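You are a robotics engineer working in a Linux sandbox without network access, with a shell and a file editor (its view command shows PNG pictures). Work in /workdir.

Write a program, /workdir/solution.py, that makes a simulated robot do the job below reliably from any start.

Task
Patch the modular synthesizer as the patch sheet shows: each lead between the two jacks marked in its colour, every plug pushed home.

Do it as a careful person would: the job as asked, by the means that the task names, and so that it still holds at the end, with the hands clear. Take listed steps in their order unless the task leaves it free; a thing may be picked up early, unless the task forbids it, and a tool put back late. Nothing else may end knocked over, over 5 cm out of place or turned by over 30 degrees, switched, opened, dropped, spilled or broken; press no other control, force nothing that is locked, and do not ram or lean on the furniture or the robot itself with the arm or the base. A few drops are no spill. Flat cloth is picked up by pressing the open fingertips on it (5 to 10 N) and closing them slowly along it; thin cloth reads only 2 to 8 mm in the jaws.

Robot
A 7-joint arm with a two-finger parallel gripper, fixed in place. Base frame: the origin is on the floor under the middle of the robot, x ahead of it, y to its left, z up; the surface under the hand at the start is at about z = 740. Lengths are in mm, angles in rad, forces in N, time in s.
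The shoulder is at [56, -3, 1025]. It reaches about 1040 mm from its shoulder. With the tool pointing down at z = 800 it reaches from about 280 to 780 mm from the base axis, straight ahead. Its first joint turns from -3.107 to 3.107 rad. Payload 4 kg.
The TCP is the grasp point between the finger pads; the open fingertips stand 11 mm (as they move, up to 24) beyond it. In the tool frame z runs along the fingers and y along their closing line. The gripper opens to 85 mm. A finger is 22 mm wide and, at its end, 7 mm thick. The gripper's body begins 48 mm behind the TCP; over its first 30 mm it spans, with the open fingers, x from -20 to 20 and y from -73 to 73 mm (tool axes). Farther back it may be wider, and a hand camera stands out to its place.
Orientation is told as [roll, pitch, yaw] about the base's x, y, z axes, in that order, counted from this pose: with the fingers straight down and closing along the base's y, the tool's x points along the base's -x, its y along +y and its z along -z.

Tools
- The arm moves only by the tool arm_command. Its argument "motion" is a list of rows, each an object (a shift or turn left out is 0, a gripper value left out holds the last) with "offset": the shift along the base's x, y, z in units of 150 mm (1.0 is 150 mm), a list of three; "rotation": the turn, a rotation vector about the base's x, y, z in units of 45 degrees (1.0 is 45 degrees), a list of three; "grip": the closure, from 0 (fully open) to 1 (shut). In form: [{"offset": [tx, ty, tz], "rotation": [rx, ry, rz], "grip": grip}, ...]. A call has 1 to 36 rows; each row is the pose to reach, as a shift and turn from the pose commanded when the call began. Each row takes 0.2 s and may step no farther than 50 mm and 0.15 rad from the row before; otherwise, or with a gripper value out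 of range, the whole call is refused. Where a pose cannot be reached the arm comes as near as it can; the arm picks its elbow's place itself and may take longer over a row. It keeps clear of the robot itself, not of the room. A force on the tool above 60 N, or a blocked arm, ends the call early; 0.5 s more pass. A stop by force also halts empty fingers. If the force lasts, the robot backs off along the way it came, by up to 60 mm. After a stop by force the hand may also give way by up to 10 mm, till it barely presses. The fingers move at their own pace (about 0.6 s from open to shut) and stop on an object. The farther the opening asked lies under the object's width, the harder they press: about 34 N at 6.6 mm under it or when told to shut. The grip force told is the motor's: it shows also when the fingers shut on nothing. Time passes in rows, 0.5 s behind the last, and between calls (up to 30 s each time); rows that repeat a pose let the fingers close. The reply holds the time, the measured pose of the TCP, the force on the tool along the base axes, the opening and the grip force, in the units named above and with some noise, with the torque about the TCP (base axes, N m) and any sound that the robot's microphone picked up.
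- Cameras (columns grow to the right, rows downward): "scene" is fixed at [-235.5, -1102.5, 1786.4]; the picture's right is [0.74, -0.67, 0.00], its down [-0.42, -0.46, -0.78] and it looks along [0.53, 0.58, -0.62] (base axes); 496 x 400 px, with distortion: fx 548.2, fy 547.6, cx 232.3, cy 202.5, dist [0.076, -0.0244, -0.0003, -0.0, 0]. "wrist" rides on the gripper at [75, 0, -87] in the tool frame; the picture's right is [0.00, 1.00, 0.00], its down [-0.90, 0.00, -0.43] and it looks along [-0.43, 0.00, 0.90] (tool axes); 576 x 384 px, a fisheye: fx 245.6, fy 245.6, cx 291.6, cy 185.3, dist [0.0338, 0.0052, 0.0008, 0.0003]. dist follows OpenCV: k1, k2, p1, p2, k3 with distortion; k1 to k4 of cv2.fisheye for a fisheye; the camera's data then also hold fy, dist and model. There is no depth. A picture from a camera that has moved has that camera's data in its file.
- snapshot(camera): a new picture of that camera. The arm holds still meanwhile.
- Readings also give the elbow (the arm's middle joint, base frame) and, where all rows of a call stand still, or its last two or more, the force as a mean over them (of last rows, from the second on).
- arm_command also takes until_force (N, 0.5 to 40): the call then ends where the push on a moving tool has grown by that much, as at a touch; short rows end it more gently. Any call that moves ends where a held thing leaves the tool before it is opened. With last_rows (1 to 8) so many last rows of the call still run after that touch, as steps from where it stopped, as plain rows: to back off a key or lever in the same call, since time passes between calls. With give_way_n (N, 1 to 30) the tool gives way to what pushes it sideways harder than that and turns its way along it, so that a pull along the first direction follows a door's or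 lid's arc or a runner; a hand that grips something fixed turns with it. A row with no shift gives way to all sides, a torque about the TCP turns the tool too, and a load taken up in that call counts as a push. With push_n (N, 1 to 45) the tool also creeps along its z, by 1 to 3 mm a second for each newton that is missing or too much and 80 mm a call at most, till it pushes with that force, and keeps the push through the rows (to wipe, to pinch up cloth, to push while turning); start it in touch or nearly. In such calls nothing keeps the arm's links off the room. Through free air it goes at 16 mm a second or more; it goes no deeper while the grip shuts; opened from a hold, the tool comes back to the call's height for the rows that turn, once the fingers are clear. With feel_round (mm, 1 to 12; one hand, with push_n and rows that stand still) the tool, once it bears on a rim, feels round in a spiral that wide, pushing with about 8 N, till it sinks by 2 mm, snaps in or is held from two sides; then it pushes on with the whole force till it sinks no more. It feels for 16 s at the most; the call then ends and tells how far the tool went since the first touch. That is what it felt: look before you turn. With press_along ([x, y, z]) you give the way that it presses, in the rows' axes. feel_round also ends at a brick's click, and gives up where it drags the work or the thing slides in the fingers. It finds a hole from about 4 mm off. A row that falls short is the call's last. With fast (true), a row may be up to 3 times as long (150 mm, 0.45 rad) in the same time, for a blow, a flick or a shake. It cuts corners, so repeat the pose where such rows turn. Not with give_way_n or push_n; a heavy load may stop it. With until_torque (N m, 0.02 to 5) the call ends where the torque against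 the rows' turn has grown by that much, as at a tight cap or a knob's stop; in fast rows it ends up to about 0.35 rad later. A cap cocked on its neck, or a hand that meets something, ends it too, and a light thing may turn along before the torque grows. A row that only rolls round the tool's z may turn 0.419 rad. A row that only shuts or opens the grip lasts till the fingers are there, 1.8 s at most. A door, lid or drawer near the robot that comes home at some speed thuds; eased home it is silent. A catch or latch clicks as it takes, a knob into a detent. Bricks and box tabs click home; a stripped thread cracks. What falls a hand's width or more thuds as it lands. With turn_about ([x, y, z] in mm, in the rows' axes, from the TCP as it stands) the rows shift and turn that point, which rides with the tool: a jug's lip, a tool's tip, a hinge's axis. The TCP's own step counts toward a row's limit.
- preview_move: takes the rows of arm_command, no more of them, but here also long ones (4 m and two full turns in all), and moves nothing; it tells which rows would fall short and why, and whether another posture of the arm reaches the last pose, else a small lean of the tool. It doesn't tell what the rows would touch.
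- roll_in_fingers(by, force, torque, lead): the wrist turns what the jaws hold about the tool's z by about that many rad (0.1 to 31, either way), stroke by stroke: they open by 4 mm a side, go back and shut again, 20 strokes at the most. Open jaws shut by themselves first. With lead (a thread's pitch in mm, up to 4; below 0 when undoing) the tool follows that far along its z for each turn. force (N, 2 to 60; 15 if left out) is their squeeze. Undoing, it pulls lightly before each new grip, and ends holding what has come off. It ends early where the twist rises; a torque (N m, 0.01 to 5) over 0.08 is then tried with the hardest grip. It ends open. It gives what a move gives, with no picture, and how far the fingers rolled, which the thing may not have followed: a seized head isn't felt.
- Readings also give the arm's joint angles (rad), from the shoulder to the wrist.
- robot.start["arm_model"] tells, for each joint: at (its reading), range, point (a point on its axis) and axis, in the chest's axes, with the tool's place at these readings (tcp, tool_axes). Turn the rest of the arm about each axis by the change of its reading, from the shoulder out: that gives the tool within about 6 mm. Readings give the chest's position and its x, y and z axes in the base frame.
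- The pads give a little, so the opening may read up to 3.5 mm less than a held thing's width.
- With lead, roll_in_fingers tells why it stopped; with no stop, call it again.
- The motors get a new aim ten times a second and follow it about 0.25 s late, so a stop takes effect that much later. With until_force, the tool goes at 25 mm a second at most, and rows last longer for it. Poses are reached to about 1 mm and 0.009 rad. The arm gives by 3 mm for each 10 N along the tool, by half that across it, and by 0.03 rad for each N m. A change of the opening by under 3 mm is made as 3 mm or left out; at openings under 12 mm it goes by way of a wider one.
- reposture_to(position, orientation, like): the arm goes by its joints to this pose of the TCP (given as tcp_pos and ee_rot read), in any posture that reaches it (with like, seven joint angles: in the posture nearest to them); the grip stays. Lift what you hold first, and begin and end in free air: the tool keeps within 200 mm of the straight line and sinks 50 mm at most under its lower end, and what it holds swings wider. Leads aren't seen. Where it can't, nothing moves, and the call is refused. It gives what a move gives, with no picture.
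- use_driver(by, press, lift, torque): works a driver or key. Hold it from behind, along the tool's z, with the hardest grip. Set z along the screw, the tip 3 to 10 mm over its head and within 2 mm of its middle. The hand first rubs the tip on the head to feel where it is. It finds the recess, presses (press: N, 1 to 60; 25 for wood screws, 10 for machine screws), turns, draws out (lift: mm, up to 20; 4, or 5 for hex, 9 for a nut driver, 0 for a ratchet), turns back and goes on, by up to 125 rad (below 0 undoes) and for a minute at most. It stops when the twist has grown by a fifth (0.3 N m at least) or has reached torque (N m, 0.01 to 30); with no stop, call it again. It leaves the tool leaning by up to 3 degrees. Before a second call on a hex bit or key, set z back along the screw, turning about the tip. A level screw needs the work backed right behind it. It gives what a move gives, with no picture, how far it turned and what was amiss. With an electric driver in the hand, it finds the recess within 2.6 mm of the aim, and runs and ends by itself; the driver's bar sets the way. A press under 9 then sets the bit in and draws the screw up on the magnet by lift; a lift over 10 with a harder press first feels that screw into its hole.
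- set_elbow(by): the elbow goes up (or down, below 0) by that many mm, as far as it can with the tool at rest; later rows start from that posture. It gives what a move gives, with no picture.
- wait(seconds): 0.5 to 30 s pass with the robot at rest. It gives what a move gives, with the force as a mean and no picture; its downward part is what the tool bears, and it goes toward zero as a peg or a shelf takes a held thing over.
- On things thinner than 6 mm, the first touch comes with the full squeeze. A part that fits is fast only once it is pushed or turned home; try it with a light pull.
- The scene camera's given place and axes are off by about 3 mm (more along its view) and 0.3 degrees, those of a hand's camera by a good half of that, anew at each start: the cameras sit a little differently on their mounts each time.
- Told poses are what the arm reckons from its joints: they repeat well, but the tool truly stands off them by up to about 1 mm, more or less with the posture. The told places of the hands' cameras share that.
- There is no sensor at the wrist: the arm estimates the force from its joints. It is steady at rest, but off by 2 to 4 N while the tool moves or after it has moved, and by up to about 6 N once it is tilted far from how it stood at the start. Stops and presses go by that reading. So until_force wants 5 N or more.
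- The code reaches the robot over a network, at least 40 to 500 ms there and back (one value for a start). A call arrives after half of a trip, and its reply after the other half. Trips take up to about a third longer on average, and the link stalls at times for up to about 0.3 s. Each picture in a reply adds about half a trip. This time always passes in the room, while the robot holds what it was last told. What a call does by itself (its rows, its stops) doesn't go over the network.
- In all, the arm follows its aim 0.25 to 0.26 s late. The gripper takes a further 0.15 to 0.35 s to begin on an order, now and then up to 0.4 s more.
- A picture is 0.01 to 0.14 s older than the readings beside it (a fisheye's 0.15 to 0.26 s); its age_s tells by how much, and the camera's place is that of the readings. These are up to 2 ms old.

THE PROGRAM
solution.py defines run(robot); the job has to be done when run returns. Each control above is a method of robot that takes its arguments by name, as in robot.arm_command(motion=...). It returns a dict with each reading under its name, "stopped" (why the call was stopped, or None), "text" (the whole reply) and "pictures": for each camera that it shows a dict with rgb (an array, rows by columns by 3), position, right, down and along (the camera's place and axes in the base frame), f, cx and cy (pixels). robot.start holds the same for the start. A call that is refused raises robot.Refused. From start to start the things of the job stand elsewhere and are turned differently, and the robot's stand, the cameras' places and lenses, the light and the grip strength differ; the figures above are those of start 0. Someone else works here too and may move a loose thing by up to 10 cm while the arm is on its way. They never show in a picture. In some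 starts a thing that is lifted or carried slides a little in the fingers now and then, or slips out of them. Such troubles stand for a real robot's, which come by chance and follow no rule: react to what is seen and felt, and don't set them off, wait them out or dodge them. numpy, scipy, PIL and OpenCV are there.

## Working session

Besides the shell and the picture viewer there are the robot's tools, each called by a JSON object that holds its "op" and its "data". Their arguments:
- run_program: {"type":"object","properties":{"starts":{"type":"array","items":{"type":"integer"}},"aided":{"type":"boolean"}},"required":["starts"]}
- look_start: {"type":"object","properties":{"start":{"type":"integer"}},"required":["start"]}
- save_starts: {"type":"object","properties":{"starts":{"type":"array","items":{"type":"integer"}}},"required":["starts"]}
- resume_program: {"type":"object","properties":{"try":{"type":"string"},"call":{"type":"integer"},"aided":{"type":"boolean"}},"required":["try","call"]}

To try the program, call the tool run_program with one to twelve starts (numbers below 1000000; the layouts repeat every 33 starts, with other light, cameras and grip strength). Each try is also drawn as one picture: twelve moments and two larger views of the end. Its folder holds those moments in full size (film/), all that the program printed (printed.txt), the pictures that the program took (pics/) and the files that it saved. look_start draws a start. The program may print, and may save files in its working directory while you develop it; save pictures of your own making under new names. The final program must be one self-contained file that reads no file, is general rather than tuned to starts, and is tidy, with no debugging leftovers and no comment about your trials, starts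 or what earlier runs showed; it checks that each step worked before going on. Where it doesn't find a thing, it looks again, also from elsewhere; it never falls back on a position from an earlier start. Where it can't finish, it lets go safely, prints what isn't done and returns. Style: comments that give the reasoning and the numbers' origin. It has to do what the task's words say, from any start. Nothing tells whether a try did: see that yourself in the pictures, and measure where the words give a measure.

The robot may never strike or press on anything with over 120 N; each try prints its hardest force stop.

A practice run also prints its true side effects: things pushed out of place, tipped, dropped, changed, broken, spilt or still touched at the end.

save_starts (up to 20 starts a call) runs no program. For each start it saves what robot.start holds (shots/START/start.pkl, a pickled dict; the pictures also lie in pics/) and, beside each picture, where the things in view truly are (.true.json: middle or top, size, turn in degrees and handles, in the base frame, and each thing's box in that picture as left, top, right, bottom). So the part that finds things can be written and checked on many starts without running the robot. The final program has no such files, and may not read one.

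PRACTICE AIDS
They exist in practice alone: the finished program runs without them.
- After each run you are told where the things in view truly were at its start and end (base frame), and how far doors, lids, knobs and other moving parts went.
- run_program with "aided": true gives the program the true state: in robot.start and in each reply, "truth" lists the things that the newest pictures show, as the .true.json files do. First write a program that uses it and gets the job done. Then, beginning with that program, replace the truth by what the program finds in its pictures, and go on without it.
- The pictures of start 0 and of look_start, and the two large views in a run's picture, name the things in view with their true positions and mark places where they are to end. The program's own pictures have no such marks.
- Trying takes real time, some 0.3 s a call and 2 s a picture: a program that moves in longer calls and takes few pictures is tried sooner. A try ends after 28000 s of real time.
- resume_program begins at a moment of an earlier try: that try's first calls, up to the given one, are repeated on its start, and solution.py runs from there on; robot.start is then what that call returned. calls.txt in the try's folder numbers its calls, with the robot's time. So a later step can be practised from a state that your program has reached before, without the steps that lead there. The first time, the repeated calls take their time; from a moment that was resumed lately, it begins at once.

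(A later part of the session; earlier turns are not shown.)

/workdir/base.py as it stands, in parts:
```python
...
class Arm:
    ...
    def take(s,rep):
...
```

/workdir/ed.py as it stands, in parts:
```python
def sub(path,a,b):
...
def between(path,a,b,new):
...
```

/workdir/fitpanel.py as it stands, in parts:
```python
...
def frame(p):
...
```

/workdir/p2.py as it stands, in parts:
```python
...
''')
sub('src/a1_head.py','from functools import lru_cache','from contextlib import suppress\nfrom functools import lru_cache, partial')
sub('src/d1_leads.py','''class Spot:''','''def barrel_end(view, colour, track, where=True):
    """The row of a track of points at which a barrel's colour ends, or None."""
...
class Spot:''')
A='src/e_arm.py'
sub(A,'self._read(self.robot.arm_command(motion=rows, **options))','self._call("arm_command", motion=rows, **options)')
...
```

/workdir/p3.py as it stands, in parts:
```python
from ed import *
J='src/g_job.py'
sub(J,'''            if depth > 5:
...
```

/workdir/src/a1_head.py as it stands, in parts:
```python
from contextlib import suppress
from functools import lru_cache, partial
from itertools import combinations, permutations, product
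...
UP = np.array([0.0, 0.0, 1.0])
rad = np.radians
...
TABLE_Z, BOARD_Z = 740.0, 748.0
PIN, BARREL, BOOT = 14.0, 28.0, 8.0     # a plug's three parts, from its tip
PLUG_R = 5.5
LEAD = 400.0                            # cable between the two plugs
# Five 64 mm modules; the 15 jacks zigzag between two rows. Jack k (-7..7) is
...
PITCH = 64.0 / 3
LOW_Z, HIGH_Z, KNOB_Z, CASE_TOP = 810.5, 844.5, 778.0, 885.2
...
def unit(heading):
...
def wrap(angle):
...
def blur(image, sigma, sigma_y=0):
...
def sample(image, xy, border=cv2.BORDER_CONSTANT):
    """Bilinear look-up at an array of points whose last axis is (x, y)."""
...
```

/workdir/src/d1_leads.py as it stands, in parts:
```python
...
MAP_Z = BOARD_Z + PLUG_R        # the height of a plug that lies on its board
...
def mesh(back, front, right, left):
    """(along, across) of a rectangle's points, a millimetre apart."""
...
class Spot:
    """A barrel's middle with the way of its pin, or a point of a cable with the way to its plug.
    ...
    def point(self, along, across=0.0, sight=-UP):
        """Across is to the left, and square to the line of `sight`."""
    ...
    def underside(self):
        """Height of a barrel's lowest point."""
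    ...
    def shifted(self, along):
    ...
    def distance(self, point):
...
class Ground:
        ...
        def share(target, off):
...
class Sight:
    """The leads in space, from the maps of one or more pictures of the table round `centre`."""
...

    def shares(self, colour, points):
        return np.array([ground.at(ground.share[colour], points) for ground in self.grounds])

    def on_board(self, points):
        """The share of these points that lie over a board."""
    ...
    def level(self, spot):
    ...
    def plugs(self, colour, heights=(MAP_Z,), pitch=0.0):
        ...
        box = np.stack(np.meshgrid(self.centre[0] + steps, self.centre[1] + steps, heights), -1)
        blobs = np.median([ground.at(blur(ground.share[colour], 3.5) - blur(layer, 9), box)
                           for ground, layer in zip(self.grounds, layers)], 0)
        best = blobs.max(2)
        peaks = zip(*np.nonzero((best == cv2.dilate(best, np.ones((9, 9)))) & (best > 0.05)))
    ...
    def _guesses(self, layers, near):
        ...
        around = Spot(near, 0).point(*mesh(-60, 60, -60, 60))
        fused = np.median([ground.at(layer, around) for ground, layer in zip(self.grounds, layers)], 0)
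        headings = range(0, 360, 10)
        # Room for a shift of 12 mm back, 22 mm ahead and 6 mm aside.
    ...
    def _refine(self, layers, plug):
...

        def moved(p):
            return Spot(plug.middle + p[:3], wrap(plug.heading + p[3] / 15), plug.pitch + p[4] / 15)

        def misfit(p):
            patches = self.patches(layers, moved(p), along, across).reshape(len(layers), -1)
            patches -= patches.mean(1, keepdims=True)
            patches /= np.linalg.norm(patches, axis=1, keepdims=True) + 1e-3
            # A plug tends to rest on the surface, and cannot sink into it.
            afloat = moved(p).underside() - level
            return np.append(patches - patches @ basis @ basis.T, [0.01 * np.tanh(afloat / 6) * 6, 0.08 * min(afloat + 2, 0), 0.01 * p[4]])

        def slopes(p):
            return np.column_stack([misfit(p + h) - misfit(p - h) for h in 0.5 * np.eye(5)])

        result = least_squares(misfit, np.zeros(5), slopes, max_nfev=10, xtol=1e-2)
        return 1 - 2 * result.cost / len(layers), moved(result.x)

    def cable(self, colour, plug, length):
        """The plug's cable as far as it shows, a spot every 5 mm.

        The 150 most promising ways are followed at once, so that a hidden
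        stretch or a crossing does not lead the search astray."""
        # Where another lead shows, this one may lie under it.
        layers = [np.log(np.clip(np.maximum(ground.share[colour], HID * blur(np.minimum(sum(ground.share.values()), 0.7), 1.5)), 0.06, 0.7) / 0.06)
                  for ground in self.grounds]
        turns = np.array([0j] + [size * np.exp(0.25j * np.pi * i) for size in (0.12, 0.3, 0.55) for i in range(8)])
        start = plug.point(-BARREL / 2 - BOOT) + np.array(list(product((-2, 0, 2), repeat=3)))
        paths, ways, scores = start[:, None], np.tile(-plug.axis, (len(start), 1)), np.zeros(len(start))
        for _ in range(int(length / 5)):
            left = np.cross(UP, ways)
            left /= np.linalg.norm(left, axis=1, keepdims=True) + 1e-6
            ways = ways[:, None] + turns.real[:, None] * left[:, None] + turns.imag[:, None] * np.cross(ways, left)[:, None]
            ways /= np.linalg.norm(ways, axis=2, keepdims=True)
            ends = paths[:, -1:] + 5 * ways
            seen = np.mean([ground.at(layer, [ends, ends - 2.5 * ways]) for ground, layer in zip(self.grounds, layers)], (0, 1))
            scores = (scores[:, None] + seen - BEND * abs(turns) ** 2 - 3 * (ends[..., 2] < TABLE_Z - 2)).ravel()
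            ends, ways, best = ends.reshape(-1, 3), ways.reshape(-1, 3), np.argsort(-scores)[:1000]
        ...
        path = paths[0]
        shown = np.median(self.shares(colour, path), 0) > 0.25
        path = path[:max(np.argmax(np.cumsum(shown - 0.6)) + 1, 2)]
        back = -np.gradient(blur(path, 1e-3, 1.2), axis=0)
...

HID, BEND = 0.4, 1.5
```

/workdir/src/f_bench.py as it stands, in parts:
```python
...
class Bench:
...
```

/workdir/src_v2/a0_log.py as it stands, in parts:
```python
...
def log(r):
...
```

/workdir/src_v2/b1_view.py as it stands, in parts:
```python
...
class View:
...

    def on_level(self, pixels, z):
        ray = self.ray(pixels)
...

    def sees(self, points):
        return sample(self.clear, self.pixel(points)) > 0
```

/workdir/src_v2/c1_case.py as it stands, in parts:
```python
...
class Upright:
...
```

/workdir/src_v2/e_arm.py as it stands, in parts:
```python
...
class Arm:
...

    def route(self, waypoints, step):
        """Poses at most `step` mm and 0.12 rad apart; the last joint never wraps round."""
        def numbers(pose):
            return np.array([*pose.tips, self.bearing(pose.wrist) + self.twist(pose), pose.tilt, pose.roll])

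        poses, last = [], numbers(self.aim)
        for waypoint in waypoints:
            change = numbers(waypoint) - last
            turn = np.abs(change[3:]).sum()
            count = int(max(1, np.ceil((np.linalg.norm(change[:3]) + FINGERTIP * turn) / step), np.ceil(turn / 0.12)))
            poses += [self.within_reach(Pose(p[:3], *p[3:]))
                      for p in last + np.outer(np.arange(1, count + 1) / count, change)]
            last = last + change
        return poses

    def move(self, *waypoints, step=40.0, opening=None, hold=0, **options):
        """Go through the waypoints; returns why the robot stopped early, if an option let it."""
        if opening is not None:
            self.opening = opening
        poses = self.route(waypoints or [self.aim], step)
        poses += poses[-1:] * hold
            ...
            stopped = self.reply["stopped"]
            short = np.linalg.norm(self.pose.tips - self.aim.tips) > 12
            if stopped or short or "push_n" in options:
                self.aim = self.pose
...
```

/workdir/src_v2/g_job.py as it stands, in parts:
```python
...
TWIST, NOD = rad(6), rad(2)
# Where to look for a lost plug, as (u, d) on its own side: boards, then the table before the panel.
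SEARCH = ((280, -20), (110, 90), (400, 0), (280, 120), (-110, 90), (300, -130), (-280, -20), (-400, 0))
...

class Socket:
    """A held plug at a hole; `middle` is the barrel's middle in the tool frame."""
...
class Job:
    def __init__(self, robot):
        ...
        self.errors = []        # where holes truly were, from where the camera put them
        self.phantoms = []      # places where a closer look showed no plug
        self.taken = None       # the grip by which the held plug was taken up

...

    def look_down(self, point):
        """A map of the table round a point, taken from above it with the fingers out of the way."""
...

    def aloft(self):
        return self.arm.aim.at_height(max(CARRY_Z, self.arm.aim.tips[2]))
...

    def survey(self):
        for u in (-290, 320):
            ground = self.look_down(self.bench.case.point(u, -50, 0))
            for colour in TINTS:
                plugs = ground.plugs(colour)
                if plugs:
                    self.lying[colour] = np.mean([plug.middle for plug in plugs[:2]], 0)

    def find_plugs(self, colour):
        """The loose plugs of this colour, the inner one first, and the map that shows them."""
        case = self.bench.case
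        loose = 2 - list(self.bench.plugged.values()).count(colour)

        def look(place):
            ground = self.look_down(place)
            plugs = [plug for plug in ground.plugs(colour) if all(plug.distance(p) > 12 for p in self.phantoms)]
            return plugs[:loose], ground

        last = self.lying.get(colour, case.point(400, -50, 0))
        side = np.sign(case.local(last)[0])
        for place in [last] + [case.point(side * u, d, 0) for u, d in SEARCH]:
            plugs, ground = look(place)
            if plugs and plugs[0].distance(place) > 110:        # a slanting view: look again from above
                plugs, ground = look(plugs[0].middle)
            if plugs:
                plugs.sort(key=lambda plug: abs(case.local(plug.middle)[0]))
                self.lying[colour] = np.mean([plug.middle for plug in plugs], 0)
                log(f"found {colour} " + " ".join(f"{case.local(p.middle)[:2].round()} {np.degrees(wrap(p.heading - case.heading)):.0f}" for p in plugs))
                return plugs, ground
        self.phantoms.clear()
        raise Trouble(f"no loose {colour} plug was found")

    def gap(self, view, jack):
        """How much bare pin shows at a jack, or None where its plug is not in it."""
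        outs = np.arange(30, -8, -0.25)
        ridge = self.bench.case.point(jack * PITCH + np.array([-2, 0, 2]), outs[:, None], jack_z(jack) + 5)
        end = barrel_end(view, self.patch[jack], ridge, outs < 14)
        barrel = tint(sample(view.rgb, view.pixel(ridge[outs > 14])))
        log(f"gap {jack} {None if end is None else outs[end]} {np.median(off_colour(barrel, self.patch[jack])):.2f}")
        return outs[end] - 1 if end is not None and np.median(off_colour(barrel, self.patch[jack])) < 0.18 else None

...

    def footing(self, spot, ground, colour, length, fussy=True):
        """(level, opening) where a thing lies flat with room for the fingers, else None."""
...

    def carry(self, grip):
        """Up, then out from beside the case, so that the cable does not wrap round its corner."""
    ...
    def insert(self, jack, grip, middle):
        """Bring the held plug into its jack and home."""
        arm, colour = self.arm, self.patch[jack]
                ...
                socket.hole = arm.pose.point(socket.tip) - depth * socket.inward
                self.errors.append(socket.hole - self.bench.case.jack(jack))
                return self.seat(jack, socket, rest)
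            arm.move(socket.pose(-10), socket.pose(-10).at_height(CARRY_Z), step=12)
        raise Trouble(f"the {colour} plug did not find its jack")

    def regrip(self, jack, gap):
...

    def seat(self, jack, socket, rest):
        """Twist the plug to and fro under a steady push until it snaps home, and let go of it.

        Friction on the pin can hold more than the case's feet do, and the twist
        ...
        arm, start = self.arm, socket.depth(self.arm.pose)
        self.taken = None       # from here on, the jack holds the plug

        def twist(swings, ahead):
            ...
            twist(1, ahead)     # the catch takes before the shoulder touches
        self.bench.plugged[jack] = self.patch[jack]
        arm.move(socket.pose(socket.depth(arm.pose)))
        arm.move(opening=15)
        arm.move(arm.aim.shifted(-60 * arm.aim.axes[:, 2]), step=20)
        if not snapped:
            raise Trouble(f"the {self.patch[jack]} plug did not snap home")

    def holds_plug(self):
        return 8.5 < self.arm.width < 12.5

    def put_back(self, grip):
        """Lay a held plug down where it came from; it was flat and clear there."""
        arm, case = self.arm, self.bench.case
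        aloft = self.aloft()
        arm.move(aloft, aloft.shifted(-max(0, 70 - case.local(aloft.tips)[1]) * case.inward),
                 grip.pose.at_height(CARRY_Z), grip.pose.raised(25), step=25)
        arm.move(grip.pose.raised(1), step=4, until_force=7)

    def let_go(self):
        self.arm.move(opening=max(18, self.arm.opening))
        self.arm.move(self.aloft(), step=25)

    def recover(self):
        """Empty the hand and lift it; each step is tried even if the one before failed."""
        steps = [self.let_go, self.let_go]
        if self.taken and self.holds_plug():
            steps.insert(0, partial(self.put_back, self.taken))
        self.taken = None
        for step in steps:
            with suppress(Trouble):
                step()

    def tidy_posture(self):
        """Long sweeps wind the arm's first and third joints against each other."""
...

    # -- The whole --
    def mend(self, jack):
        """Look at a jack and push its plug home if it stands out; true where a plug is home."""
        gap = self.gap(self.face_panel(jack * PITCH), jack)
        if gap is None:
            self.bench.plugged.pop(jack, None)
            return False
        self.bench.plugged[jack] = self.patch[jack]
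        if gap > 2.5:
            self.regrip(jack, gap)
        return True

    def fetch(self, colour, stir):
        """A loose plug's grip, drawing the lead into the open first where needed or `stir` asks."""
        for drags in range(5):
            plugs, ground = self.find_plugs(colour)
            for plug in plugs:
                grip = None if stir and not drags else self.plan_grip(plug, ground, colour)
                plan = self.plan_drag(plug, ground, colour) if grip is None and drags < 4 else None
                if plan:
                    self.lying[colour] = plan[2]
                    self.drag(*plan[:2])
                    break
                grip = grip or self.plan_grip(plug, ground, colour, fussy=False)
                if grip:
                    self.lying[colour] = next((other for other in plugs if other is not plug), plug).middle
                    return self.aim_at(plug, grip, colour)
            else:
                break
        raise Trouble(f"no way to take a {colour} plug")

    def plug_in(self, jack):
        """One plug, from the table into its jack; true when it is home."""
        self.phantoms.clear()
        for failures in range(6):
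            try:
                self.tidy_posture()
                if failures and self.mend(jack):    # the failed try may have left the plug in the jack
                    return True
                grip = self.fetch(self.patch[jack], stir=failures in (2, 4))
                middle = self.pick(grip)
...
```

```bash
cd /workdir && python3 - <<'EOF'
from ed import sub,between
f='src/d1_leads.py'
sub(f,'HID * blur(np.minimum(sum(ground.share.values()), 0.7), 1.5)), 0.06, 0.7) / 0.06)\n                  for ground in self.grounds]','XX')
between(f,'        # Where another lead shows','        turns = np.array([0j]','''        layers = []
        for ground in self.grounds:     # where another lead shows, this one may lie under it
            hidden = 0.4 * blur(np.minimum(sum(ground.share.values()), 0.7), 1.5)
            layers.append(np.log(np.clip(np.maximum(ground.share[colour], hidden), 0.06, 0.7) / 0.06))
''')
sub(f,'HID, BEND = 0.4, 1.5\n','')
sub(f,'BEND * abs','1.3 * abs')
sub(f,'''            seen = np.mean([ground.at(layer, [ends, ends - 2.5 * ways]) for ground, layer in zip(self.grounds, layers)], (0, 1))
''','''            seen = self.at(layers, [ends, ends - 2.5 * ways]).mean((0, 1))
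''')
sub(f,'''            ways = ways[:, None] + turns.real[:, None] * left[:, None] + turns.imag[:, None] * np.cross(ways, left)[:, None]
''','''            ways = ways[:, None] + turns @ np.stack([left, np.cross(ways, left)], 1)
''')
sub(f,'''        turns = np.array([0j] + [size * np.exp(0.25j * np.pi * i) for size in (0.12, 0.3, 0.55) for i in range(8)])
''','''        turns = np.array([(0, 0)] + [size * unit(i * np.pi / 4)[:2] for size in (0.12, 0.3, 0.55) for i in range(8)])
''')
sub(f,'1.3 * abs(turns) ** 2','1.3 * (turns ** 2).sum(1)')
sub(f,'''        shown = np.median(self.shares(colour, path), 0) > 0.25
''','''        shown = np.median(self.at([ground.share[colour] for ground in self.grounds], path), 0) > 0.25
''')
between(f,'    def shares(self','    def on_board','''    def at(self, layers, points):
        return np.array([ground.at(layer, points) for ground, layer in zip(self.grounds, layers)])

    @cached_property
    def tops(self):
        """For each colour, a map (1.5 mm to the pixel) of the greatest height at which all pictures show it."""
        steps = np.arange(-self.half, self.half, 1.5)
        x, y = np.meshgrid(self.centre[0] + steps, self.centre[1] + steps)
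        tops = {colour: np.zeros(x.shape, np.float32) for colour in TINTS}
        layers = {colour: [ground.share[colour] + 1 - ground.seen for ground in self.grounds] for colour in TINTS}
        for z in np.arange(TABLE_Z + 1.5, HIGH_Z + 12, 3):
            where = [np.float32(ground.index(np.dstack([x, y, np.full_like(x, z)]))) for ground in self.grounds]
            seen = sum(sample(ground.seen, xy) for ground, xy in zip(self.grounds, where)) > 1.9
            for colour, top in tops.items():
                shares = [cv2.remap(layer, xy, None, cv2.INTER_LINEAR, borderValue=1)
                          for layer, xy in zip(layers[colour], where)]
                top[seen & (np.min(shares, 0) > 0.42)] = z
        return tops

    def cluttered(self, points, above, colours):
        """Whether a lead of these colours passes over some of these points, higher than `above`."""
        where = ((points - self.centre)[..., :2] + self.half) / 1.5
        return any((sample(self.tops[colour], where.round()) > above).sum() > 6 for colour in colours)

''')
sub(f,'''        blobs = np.median([ground.at(blur(ground.share[colour], 3.5) - blur(layer, 9), box)
                           for ground, layer in zip(self.grounds, layers)], 0)
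''','''        blobs = np.median(self.at([blur(layer.clip(0), 3.5) - blur(layer, 9) for layer in layers], box), 0)
''')
sub(f,'''        fused = np.median([ground.at(layer, around) for ground, layer in zip(self.grounds, layers)], 0)
''','''        fused = np.median(self.at(layers, around), 0)
''')
between(f,'        def moved(p):\n            return Spot(plug.middle','    def cable','''        def moved(p):
            x, y, turn, z, pitch = np.append(p, [0, 0])[:5]
            return Spot(plug.middle + [x, y, z], wrap(plug.heading + turn / 15), plug.pitch + pitch / 15)

        def misfit(p):
            patches = self.patches(layers, moved(p), along, across).reshape(len(layers), -1)
            patches -= patches.mean(1, keepdims=True)
            patches /= np.linalg.norm(patches, axis=1, keepdims=True) + 1e-3
            # A plug tends to lie level on the surface, and cannot sink into it.
            afloat = moved(p).underside() - level
            habits = [0.06 * np.tanh(afloat / 6), 0.08 * np.clip(afloat + 2, -4, 0), 0.15 * moved(p).pitch]
            return np.append(patches - patches @ basis @ basis.T, habits)

        def slopes(p):
            return np.column_stack([misfit(p + h) - misfit(p - h) for h in 0.5 * np.eye(len(p))])

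        # One picture alone tells neither height nor pitch.
        result = least_squares(misfit, np.zeros(5 if len(layers) > 1 else 3), slopes, max_nfev=10, xtol=1e-2)
        return 1 - np.sum(result.fun[:-3] ** 2) / len(layers), moved(result.x)

    def settled(self, plug):
        """The plug laid level and onto the surface, if it is within the errors of sight of that."""
        # The drooping tail reads as 2.5 degrees of upward pitch.
        pitch = plug.pitch + rad(2.5)
        plug = Spot(plug.middle, plug.heading, pitch if abs(pitch) > rad(6) else 0.0)
        afloat = plug.underside() - self.level(plug)
        return Spot(plug.middle - afloat * (afloat < 5) * UP, plug.heading, plug.pitch)

''')
sub('src/a1_head.py','from functools import lru_cache, partial','from functools import cached_property, lru_cache, partial')
sub('src/a1_head.py','LEAD = 400.0 ','LEAD = 395.0 ')
between('src/b1_view.py','    def on_level','    def sees','')

f='src/e_arm.py'
between(f,'    def route(self','    def move(self','''    def route(self, waypoints, step):
        """Poses at most `step` mm and 0.12 rad apart; the last joint never wraps round."""
        def numbers(pose):
            return np.array([*pose.tips, self.bearing(pose.wrist) + self.twist(pose), pose.tilt, pose.roll])

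        poses, last = [self.aim], numbers(self.aim)
        for waypoint in waypoints:
            change = numbers(waypoint) - last
            turn = np.abs(change[3:]).sum()
            count = int(max(1, np.ceil((np.linalg.norm(change[:3]) + FINGERTIP * turn) / step), np.ceil(turn / 0.12)))
            for p in last + np.outer(np.arange(1, count + 1) / count, change):
                pose = self.within_reach(Pose(p[:3], *p[3:]))
                # Keeping within reach can stretch a step beyond what a row may take.
                jump = pose.tcp - poses[-1].tcp
                parts = int(np.linalg.norm(jump) / 48) + 1
                poses += [pose.shifted(-jump * left / parts) for left in reversed(range(parts))]
            last = last + change
        return poses[1:]

''')
sub(f,'''            short = np.linalg.norm(self.pose.tips - self.aim.tips) > 12
''','''            short = np.linalg.norm(self.pose.tips - self.aim.tips) > 16
''')

f='src/g_job.py'
between(f,'# Where to look for a lost','class Socket','''OPENING = 18.0          # 3.5 mm to spare on each side of a barrel
STANDS_OUT = 4.5        # a plug that is home shows -1 to 3 mm of pin, one before its catch 7 mm
# Three viewpoints (u, d) round a place, not in one line, so that cables of any direction show their height.
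STEREO = ((-115, 45), (0, -35), (115, 45))
# Where to look for a lost plug, as (u, d) on its own side: before the panel, then the boards.
SEARCH = ((50, 80), (290, -20), (420, 20), (280, 130), (-150, 80), (300, -130), (-340, -20))


class Grip:
    """The hand round a spot of a plug or cable, the fingertips `depth` below it.

    `tilt` counts from square to the spot's axis. `level` is the surface under it."""

    def __init__(self, spot, level, tilt, depth):
        self.spot, self.level, self.tilt, self.depth = spot, level, tilt, depth
        self.pose = Pose(spot.middle - depth * UP, spot.heading, tilt - spot.pitch)
        # Leaning lowers one corner of the 22 mm wide fingertips, which meets a surface first.
        self.corner = 11 * np.sin(abs(self.pose.tilt))

    def at(self, spot):
        return Grip(spot, self.level, self.tilt, self.depth)


''')
sub(f,'''        self.phantoms = []      # places where a closer look showed no plug
''','''        self.in_vain = []       # places where a closer look or the fingers found nothing to hold
''')
between(f,'    def look_down','    def aloft','''    def look_down(self, point, viewpoints=STEREO):
        """The leads round a point, seen from above it with the fingers out of the way."""
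        arm, case, views = self.arm, self.bench.case, []
        eyes = [np.append(point[:2], 1035) + u * case.right - d * case.inward for u, d in viewpoints]
        for eye in min(eyes, eyes[::-1], key=lambda eyes: np.linalg.norm(eyes[0] - arm.aim.tips)):
            arm.move(self.aloft(), Pose.placing(CAMERA_AT, eye, case.heading, rad(10)), opening=85, hold=1)
            views.append(arm.look())
        return Sight(views, self.bench, np.append(point[:2], 0) - 50 * case.inward, 190)

''')
between(f,'    def survey','    def gap','''    def survey(self):
        for u in (-290, 320):
            sight = self.look_down(self.bench.case.point(u, -50, 0), [(0, 30)])
            for colour in TINTS:
                plugs = sight.plugs(colour)
                if plugs:
                    self.lying[colour] = np.mean([plug.middle for plug in plugs[:2]], 0)

    def anchors(self, colour):
        """The plugs of this colour that are in their jacks."""
        case = self.bench.case
        return [Spot(case.jack(k) - BARREL / 2 * case.inward, case.heading)
                for k, plugged in self.bench.plugged.items() if plugged == colour]

    def untried(self, spot):
        return all(spot.distance(place) > 12 for place in self.in_vain)

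    def find_plugs(self, colour):
        """The loose plugs of this colour, the inner one first, and the sight that shows them."""
        case = self.bench.case

        def look(place):
            sight = self.look_down(place)
            plugs = filter(self.untried, sight.plugs(colour, np.arange(TABLE_Z + 4, TABLE_Z + 50, 3)))
            log("notes " + " ".join(f"{np.round(m[:-1], 2)} {case.local(m[-1].middle).round()} {np.degrees(m[-1].pitch):.0f}" for m in sight.notes[:3] if m[0] > 0.7 and m[2] < 0.6))
            return [sight.settled(plug) for plug in plugs][:2 - len(self.anchors(colour))], sight

        last = self.lying.get(colour, case.point(400, -50, 0))
        side = np.sign(case.local(last)[0])
        for place in [last] + [case.point(side * u, d, 0) for u, d in SEARCH]:
            plugs, sight = look(place)
            if plugs and plugs[0].distance(place) > 120:        # a slanting view: look again from above
                plugs, sight = look(plugs[0].middle)
            if plugs:
                plugs.sort(key=lambda plug: abs(case.local(plug.middle)[0]))
                self.lying[colour] = np.mean([plug.middle for plug in plugs], 0)
                log(f"found {colour} " + " ".join(f"{case.local(p.middle).round()} h{np.degrees(wrap(p.heading - case.heading)):.0f} p{np.degrees(p.pitch):.0f}" for p in plugs))
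                break
        return plugs, sight

''')
between(f,'    def footing','    def carry','''    def has_room(self, spot, sight, colour, width):
        """Whether the fingers would take in no other lead here, and come down on none within `width`."""
        def strip(right, left):
            return spot.point(*mesh(-12, 12, right, left))

        pads, low = np.concatenate([strip(9, width), strip(-width, -9)]), spot.middle[2] - 12
        return not (sight.cluttered(strip(-9, 9), low, set(TINTS) - {colour}) or sight.cluttered(pads, low, TINTS))

    def fits(self, pose, margin):
        return self.arm.reaches(pose) and all(
            self.bench.clearance(pose.raised(by), OPENING) > margin for by in (0, 45, 90))

    def plan_grip(self, plug, sight, colour, fussy=True, margin=7):
        """The wrist leans back by 10 degrees, since it has to clear the panel later.
        More lean lifts the pads off a lying plug, so it is a last resort."""
        spot = plug.shifted(GRIP_AT)
        on_board = sight.on_board(spot.point(*mesh(-14, 14, -18, 18))) > 0.02
        if not -0.4 < plug.pitch < 0.6 or fussy and not self.has_room(spot, sight, colour, 19):
            return None
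        for tilt in (10,) if fussy else (10, 15):
            grip = Grip(spot, sight.level(plug), rad(tilt), 5)
            # The pads must reach 2.5 mm past the axis before a corner meets the surface.
            if spot.middle[2] - grip.corner - (BOARD_Z if on_board else TABLE_Z) > 2.5 and self.fits(grip.pose, margin):
                return grip
        return None

    def plan_pinches(self, spot, sight, colour, width=19):
        """The grips by which a cable can be pinched at this spot."""
        flat = Spot(spot.middle, spot.heading)
        stepped = spot.middle[2] < BOARD_Z + 3 and 0.02 < sight.on_board(flat.point(*mesh(-14, 14, -18, 18))) < 0.9
        if stepped or abs(spot.pitch) > 0.8 or not self.untried(spot) or not self.has_room(flat, sight, colour, width):
            return []
        grips = (Grip(flat, sight.level(flat), rad(tilt), 8) for tilt in (5, -8, 18))
        return [grip for grip in grips if self.fits(grip.pose.at_height(max(grip.pose.tips[2], grip.level)), 10)]

    def plan_drag(self, plug, sight, colour):
        """Where to pinch the plug's cable, where to draw it, and where the plug will then lie; or None."""
        case, anchors = self.bench.case, self.anchors(colour)
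        moored = set(self.bench.plugged.values()) - {colour}
        options = [(length + 0.5 * abs(turn) + index, grip, rad(turn), length, 5 * index)
                   for index, spot in list(enumerate(sight.cable(colour, plug, 200)))[5::3]
                   for grip in self.plan_pinches(spot, sight, colour)
                   for turn in (0, 12, -12, 25, -25, 45, -45, 70, -70, 100, -100) for length in range(30, 220, 15)]
        tried = {}
        for _, grip, turn, length, used in sorted(options, key=lambda option: option[0]):
            start = Spot([*grip.spot.middle[:2], MAP_Z], grip.spot.heading + turn)
            end = start.point(-length)
            if case.local(end)[1] > TABLE_FRONT - 25 or any(
                    np.linalg.norm(end - anchor.point(-22)) > LEAD - used - 30 for anchor in anchors):
                continue
            # The plug trails the pinch like a drawbar.
            bar, trailing = plug.distance(start.middle), plug.middle
            for pinch in np.linspace(start.middle, end, 12):
                heading = np.arctan2(*(trailing - pinch)[1::-1])
                trailing = pinch + bar * unit(heading)
            key = (*(trailing[:2] / 6).round(), round(heading / 0.15))
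            if key not in tried:
                tried[key] = self.plan_grip(sight.settled(Spot(trailing - 8 * UP, heading)), sight, colour, margin=16)
            if tried[key] and not sight.cluttered(start.point(*mesh(-length - 12, 0, -12, 12)), TABLE_Z, moored):
                drawn = Pose(end, heading, grip.tilt)
                if self.fits(drawn, 10) and self.fits(drawn.shifted((start.middle - end) / 2), 8):
                    return grip, drawn, trailing
        return None

    def plan_lift(self, cable, sight, colour):
        """How to fish a lead out from among others, as (grip, way through the air), or None.

        `cable` lists spots with their distance from the loose plug. The pinched cable
        is lifted, swung out beside the case, and laid down toward its other end."""
        case, anchors = self.bench.case, self.anchors(colour)
        for width, (used, spot) in product((19, 10), sorted(cable, key=lambda item: abs(item[0] - 50))):
            grips = self.plan_pinches(spot, sight, colour, width) if 15 < used < 230 else []
            if not grips:
                continue
            pinch = grips[0].pose
            u, d, z = case.local(anchors[0].point(-22) if anchors else pinch.tips)
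            side, high = np.sign(u) or 1, min(830 + used, 960)
            span = np.sqrt(max((LEAD - used - 40) ** 2 - (110 - d) ** 2 - (high - 40 - z) ** 2, 0))
            far = np.clip(u + side * span, -260, 260)
            heading = case.heading - side * rad(35)
            out = Pose(case.point(far, 110, high - 40), heading)
            down = Pose(out.tips - 0.4 * used * unit(heading), heading).at_height(770 + 0.15 * used)
            up = pinch.shifted(-max(0, 110 - case.local(pinch.tips)[1]) * case.inward).at_height(high)
            return grips[0], [pinch.raised(30), up, out, down]
        return None

    # -- Handling --
    def hover(self, grip):
        arm, pose = self.arm, grip.pose.raised(42)
        if np.linalg.norm(arm.aim.tips - pose.tips) > 20:
            arm.move(self.aloft(), pose.at_height(CARRY_Z), opening=OPENING)
        arm.move(pose, step=22, hold=1, opening=OPENING)

    def touch_down(self, grip):
        """Lower the open fingers past the grip; returns the height at which they are stopped, or None."""
        arm = self.arm
        arm.move(grip.pose.raised(28), grip.pose.raised(grip.depth + 6), step=12)
        lowest = max(grip.pose.tips[2] - 12, TABLE_Z - 4)
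        return arm.pose.tips[2] if arm.move(grip.pose.at_height(lowest), step=3, until_force=7) else None

    def pinch(self, grip):
        arm = self.arm
        self.hover(grip)
        touch = self.touch_down(grip) or TABLE_Z
        # Closing brings the fingertips half a millimetre lower.
        arm.move(grip.pose.at_height(max(touch + 0.5, grip.pose.tips[2])))
        arm.move(opening=0)
        log(f"pinched {arm.width} at {self.bench.case.local(grip.spot.middle).round()} touch {touch:.1f}")
        if not 1 < arm.width < 4.8:
            self.in_vain.append(grip.spot.middle)
            raise Trouble(f"the fingers closed to {arm.width:.1f} mm, not on one cable")

    def drag(self, grip, drawn):
        log(f"drag to {self.bench.case.local(drawn.tips).round()}")
        self.pinch(grip)
        self.arm.move(self.arm.aim.raised(6), drawn, step=14)
        self.let_go()

    def fish_out(self, colour, plugs, sight):
        """Lift a lead whose plug is hidden or hemmed in out into the open; true if it was moved."""
        case, anchors = self.bench.case, self.anchors(colour)
        cable = [(5 * i, spot) for plug in plugs for i, spot in enumerate(sight.cable(colour, plug, 200))]
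        plan = self.plan_lift(cable, sight, colour)
        if plan is None and anchors:
            sight = self.look_down(anchors[0].point(-80))
            cable = [(LEAD - 5 * i, Spot(spot.middle, spot.heading + np.pi, -spot.pitch))
                     for i, spot in enumerate(sight.cable(colour, anchors[0], LEAD))]
            plan = self.plan_lift(cable, sight, colour)
        if plan is None:
            return False
        grip, way = plan
        log("fish " + " ".join(str(case.local(pose.tips).round()) for pose in way))
        self.pinch(grip)
        self.lying[colour] = way[-2].tips
        if self.arm.move(*way, step=20, until_force=10):
            self.in_vain.append(grip.spot.middle)
            raise Trouble(f"the {colour} lead is caught")
        self.let_go()
        return True

    def aim_at(self, plug, grip, colour):
        """Hover over the plug, and set the grip by a close look."""
        for _ in range(3):
            self.hover(grip)
            close = Sight([self.arm.look()], self.bench, plug.middle, 40)
            seen = [other for other in close.plugs(colour, plug.middle[2:], plug.pitch)
                    if other.distance(plug.middle) < 14 and abs(wrap(other.heading - plug.heading)) < 0.4]
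            if not seen:
                self.in_vain.append(plug.middle)
                break
            moved, plug = seen[0].distance(plug.middle), seen[0]
            log(f"hover moved {moved:.1f} m{close.notes[0][0]:.2f}")
            grip = grip.at(plug.shifted(GRIP_AT))
            if not self.fits(grip.pose, 3):
                raise Trouble(f"no room for the hand at the {colour} plug")
            if moved < 7:
                return grip
        raise Trouble(f"the {colour} plug is not where it was seen")

    def pick(self, grip):
        """Take the plug; returns its middle in the tool frame."""
        arm, plug = self.arm, grip.spot.shifted(-GRIP_AT)
        touch = self.touch_down(grip) or TABLE_Z
        # Touch tells the surface's height better than sight does.
        rise = touch - grip.corner - grip.level
        if plug.underside() > grip.level + 1 or rise > 2.5 or rise < -2.5 and touch > TABLE_Z + grip.corner + 2.5:
            rise = 0.0
        if touch > grip.spot.middle[2] + rise - 2:
            raise Trouble("a finger came down on something")
        arm.move(grip.pose.at_height(max(touch + 0.5, grip.pose.tips[2] + rise)))
        arm.move(opening=0)
        if not self.holds_plug():
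            raise Trouble(f"the fingers closed to {arm.width:.1f} mm, not on one plug")
        middle = (plug.middle + rise * UP - arm.pose.tcp) @ arm.pose.axes
        log(f"picked w={arm.width} touch {touch:.1f} r {rise:.1f} m {middle.round(1)} tilt {np.degrees(grip.tilt):.0f}")
        return middle * [1, 0, 1]

''')
sub(f,'''                return self.seat(jack, socket, rest)
            arm.move(socket.pose(-10), socket.pose(-10).at_height(CARRY_Z), step=12)
''','''                if self.seat(jack, socket, rest) or socket.depth(arm.pose) > PIN - 3:
                    self.errors.append(socket.hole - self.bench.case.jack(jack))
                    return self.release(jack)
            arm.move(socket.pose(-10), socket.pose(-10).at_height(CARRY_Z), step=12)
''')
sub(f,'''                self.errors.append(socket.hole - self.bench.case.jack(jack))
                if self.seat''','''                if self.seat''')
sub(f,'''        self.seat(jack, socket, rest)

    def seat''','''        self.seat(jack, socket, rest)
        self.release(jack)

    def seat''')
sub(f,'''until it snaps home, and let go of it.
''','''until it snaps home; true if it did.
''')
sub(f,'''        self.taken = None       # from here on, the jack holds the plug
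''','')
between(f,'''        self.bench.plugged[jack] = self.patch[jack]
        arm.move(socket.pose(socket.depth''','    def holds_plug','''        arm.move(socket.pose(socket.depth(arm.pose)))
        return snapped

    def release(self, jack):
        """Let go of a plug in its jack, and draw the fingers back along themselves."""
        arm = self.arm
        self.bench.plugged[jack], self.taken = self.patch[jack], None
        arm.move(opening=15)
        arm.move(arm.aim.shifted(-60 * arm.aim.axes[:, 2]), step=20)

''')
sub(f,'''                if self.seat(jack, socket, rest) or socket.depth(arm.pose) > PIN - 3:
                    self.errors.append(socket.hole - self.bench.case.jack(jack))
                    return self.release(jack)
''','''                snapped = self.seat(jack, socket, rest)
                if snapped or socket.depth(arm.pose) > PIN - 3:
                    self.errors.append(socket.hole - self.bench.case.jack(jack))
                    self.release(jack)
                    return snapped
''')
sub(f,'''"""Bring the held plug into its jack and home."""''','''"""Bring the held plug into its jack; true if it was heard to snap home."""''')
sub(f,'''    def seat(self, jack, socket, rest):''','''    def seat(self, socket, rest):''')
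s=open(f).read().replace('self.seat(jack, socket, rest)','self.seat(socket, rest)'); open(f,'w').write(s)
sub(f,'''                 grip.pose.at_height(CARRY_Z), grip.pose.raised(25), step=25)
        arm.move(grip.pose.raised(1), step=4, until_force=7)''','''                 grip.pose.at_height(CARRY_Z), grip.pose.raised(25), step=25)
        arm.move(grip.pose.raised(2), step=4, until_force=7)
        self.lying[self.taken[0]] = grip.spot.middle''')
between(f,'    def put_back','    def tidy_posture','''    def put_back(self, grip):
        """Lay a held plug down where it came from; there was room for the fingers there."""
        arm, case = self.arm, self.bench.case
        aloft = self.aloft()
        arm.move(aloft, aloft.shifted(-max(0, 70 - case.local(aloft.tips)[1]) * case.inward),
                 grip.pose.at_height(CARRY_Z), grip.pose.raised(25), step=25)
        arm.move(grip.pose.raised(2), step=4, until_force=7)

    def let_go(self):
        self.arm.move(opening=max(OPENING, self.arm.opening))
        self.arm.move(self.aloft(), step=25)

    def recover(self):
        """Empty the hand and lift it; each step is tried even if the one before failed."""
        steps = [self.let_go, self.let_go]
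        if self.taken and self.holds_plug():
            steps.insert(0, partial(self.put_back, self.taken))
        self.taken = None
        for step in steps:
            with suppress(Trouble):
                step()

''')
between(f,'    # -- The whole --',None,'''    # -- The whole --
    def mend(self, jack):
        """Look at a jack and push its plug home if it stands out; true where a plug is home."""
        for pushes in range(3):
            # A cable may hide the plug from one side.
            gaps = (self.gap(self.face_panel(jack * PITCH + aside), jack) for aside in (0, 25, -25))
            gap = next((gap for gap in gaps if gap is not None), None)
            if gap is None:
                self.bench.plugged.pop(jack, None)
                return False
            self.bench.plugged[jack] = self.patch[jack]
            if gap < STANDS_OUT:
                return True
            if pushes < 2:
                self.regrip(jack, gap)
        raise Trouble(f"the {self.patch[jack]} plug does not go home")

    def fetch(self, colour, stir):
        """A loose plug's grip. The lead is first moved into the open where needed, or where `stir` asks."""
        for moves in range(5):
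            plugs, sight = self.find_plugs(colour)
            for plug in plugs:
                grip = None if stir and not moves else self.plan_grip(plug, sight, colour)
                if grip:
                    return self.aim_at(plug, grip, colour)
                plan = self.plan_drag(plug, sight, colour) if moves < 4 else None
                if plan:
                    self.lying[colour] = plan[2]
                    self.drag(*plan[:2])
                    break
            else:
                if moves > 2 or not self.fish_out(colour, plugs, sight):
                    break
        for plug in plugs:
            grip = self.plan_grip(plug, sight, colour, fussy=False)
            if grip:
                return self.aim_at(plug, grip, colour)
        self.in_vain.clear()
        raise Trouble(f"no way to take a loose {colour} plug" if plugs else f"no loose {colour} plug was found")

    def plug_in(self, jack, look_first):
        """One plug, from the table into its jack, in up to six tries."""
        case, colour = self.bench.case, self.patch[jack]
        self.in_vain.clear()
        for failures in range(6):
            try:
                self.tidy_posture()
                if look_first and self.mend(jack):
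                    return
                grip = self.fetch(colour, stir=failures in (2, 4))
                middle = self.pick(grip)
                self.taken, look_first = grip, True     # a try that fails now may leave the plug in the jack
                if self.insert(jack, grip, middle):
                    # Plugging one end draws the other to about here.
                    self.lying[colour] = case.point(240 * np.sign(case.local(grip.spot.middle)[0]), 50, 0)
                    return
            except Trouble as trouble:
                print(f"{colour} lead, jack {jack + 8} from the left: {trouble}")
                log(f"TROUBLE {trouble}")
                self.recover()

    def unfinished(self):
        """The jacks whose plugs do not show home. From straight above, no plug hides another."""
        jacks = []
        for middle in (-5, 0, 5):
            view = self.face_panel(middle * PITCH, opening=85)
            gaps = {k: self.gap(view, k) for k in self.patch if abs(k - middle) <= 2}
            jacks += [k for k, gap in gaps.items() if gap is None or gap > STANDS_OUT]
        return jacks

    def patch_all(self):
        """Do the whole job; returns the jacks that are left undone."""
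        self.find_case()
        self.read_sheet()
        case = self.bench.case
        self.arm.unwind(Pose(case.point(0, 40, 1040), case.heading))
        self.face_panel(-110)
        self.survey()
        left = self.order()
        log(left)
        for again in range(3):
            for jack in left:
                log(f"==== jack {jack} {self.patch[jack]}")
                self.plug_in(jack, look_first=again > 0)
            log("==== check")
            left = self.unfinished()
            if not left:
                break
        return left


def run(robot):
    job = Job(robot)
    try:
        left = [f"{job.patch[k]} plug in jack {k + 8} from the left" for k in job.patch_all()]
        print("Not seen home: " + ", ".join(left) if left else "All 14 plugs are home.")
    except Trouble as trouble:
        print(f"Stopped with {len(job.bench.plugged)} of 14 plugs in their jacks: {trouble}")
        job.recover()
    with suppress(Trouble):
        job.arm.move(job.arm.aim.at_height(max(1000, job.arm.aim.tips[2])))
''')
EOF
./mk.sh; python3 names.py; python3 t4.py '((1,2,6),)' 2>&1 | sed 's/  */ /g; s/\[ /[/g; s/ \]/]/g; s/\b0\./\./g' | cut -d'|' -f1,2
```

```text
attr? shares 563
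unused LOG
unused run
long [7, 8]
near green (1, 2, 6) 1.4s *[.98 .73 .06 9.22 2.45 -.] [78.6 31.8 745.1] h11 p-2.8 | [.86 .59 .99 3.22 .99 -.56] [132.1 181.6 741.8] h42 p0.2 
board64 blue (1, 2, 6) 1.8s *[.99 .63 .27 9.31 2.8 -.17] [325.2 -58.9 752.8] h-3 p-2.4 | *[.99 .63 .16 9.15 2.84 -.15] [295.2 -59.8 752.7] h-3 p-2.0 
board64 purple (1, 2, 6) 1.6s *[.99 .69 .15 9.77 2.78 -.01] [383.1 -55.8 752.5] h-3 p-2.5 | *[.99 .73 .14 9.57 2.59 -.03] [353.2 -57.4 752.5] h-3 p-1.6 
board64 orange (1, 2, 6) 1.8s *[.96 .71 -.01 7. 2.19 .48] [411.1 -54.5 751.8] h-3 p-2.9 | *[.96 .67 .09 7.3 2.49 .52] [441.1 -52.8 751.6] h-4 p-2.4 
pitch purple (1, 2, 6) 1.5s *[.98 .69 .08 9.87 2.77 -.06] [265.7 125.8 759.5] h-78 p3.2 | [.78 .69 .84 3.53 1.03 -.57] [191.9 149.1 751.1] h-67 p14.7 
board45 orange (1, 2, 6) 1.9s *[.93 .56 .1 5.6 2.36 .46] [437.8 -47.7 754.7] h-6 p-.9 | *[.92 .58 .08 4.79 1.95 .39] [407.7 -50. 754.9] h-6 p-1.2 
thicket orange (1, 2, 6) 1.5s [.66 .68 .29 4.19 1.18 .09] [-15.8 49.5 762.3] h23 p14.8 | [.45 .73 .82 3.71 1.11 -.] [95. 158.2 767.1] h-136 p0.2 
bright orange (1, 2, 6) 2.0s *[.9 .53 .12 3.13 1.41 .51] [418. -35.3 753.2] h5 p-3.6 | [.9 .54 .92 3.05 1.22 -.52] [387.7 64. 749.6] h-5 p-.4 
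left35 red (1, 2, 6) 2.0s *[.97 .67 . 8.99 2.99 .41] [-228.4 -25.9 752.5] h-3 p-1.8 | *[.97 .69 -.02 8.51 2.73 .57] [-258.4 -27.7 752.2] h-4 p-2.8 
left35 yellow (1, 2, 6) 2.0s *[.94 .67 -.01 6.79 1.92 .57] [-316.5 -31.1 752.] h-4 p-2.3 | *[.93 .7 -.02 6.81 1.79 .59] [-286.4 -29.4 751.9] h-4 p-2.5 
left35 pink (1, 2, 6) 1.5s *[.93 .71 .1 8.68 2.07 .04] [-346.1 -33. 748.2] h0 p7.5 | *[.88 .72 .12 6.61 1.69 .01] [-377. -35. 747.6] h3 p7.5 
arch35 green (1, 2, 6) 1.0s [.65 .81 .28 2.92 .9 -.26] [124. 83.9 791.4] h-19 p-14.5 | [.6 .91 .3 3.52 .6 -.09] [97.3 101.4 789.5] h19 p-15.4 
arch35 blue (1, 2, 6) 1.6s [.68 .78 .76 3.72 .95 .02] [5.4 183.7 748.9] h-175 p20.7 | [.63 .4 .53 2.55 1.85 -.14] [22.7 98.8 776.1] h-33 p-9.6 
arch35 purple (1, 2, 6) 1.4s [.53 .73 .17 3.1 .84 .01] [-8.6 123.8 777.9] h83 p-18.6 | [.53 .71 .76 3.03 1.08 -.38] [57.5 104.6 781.1] h118 p-3.7 
```

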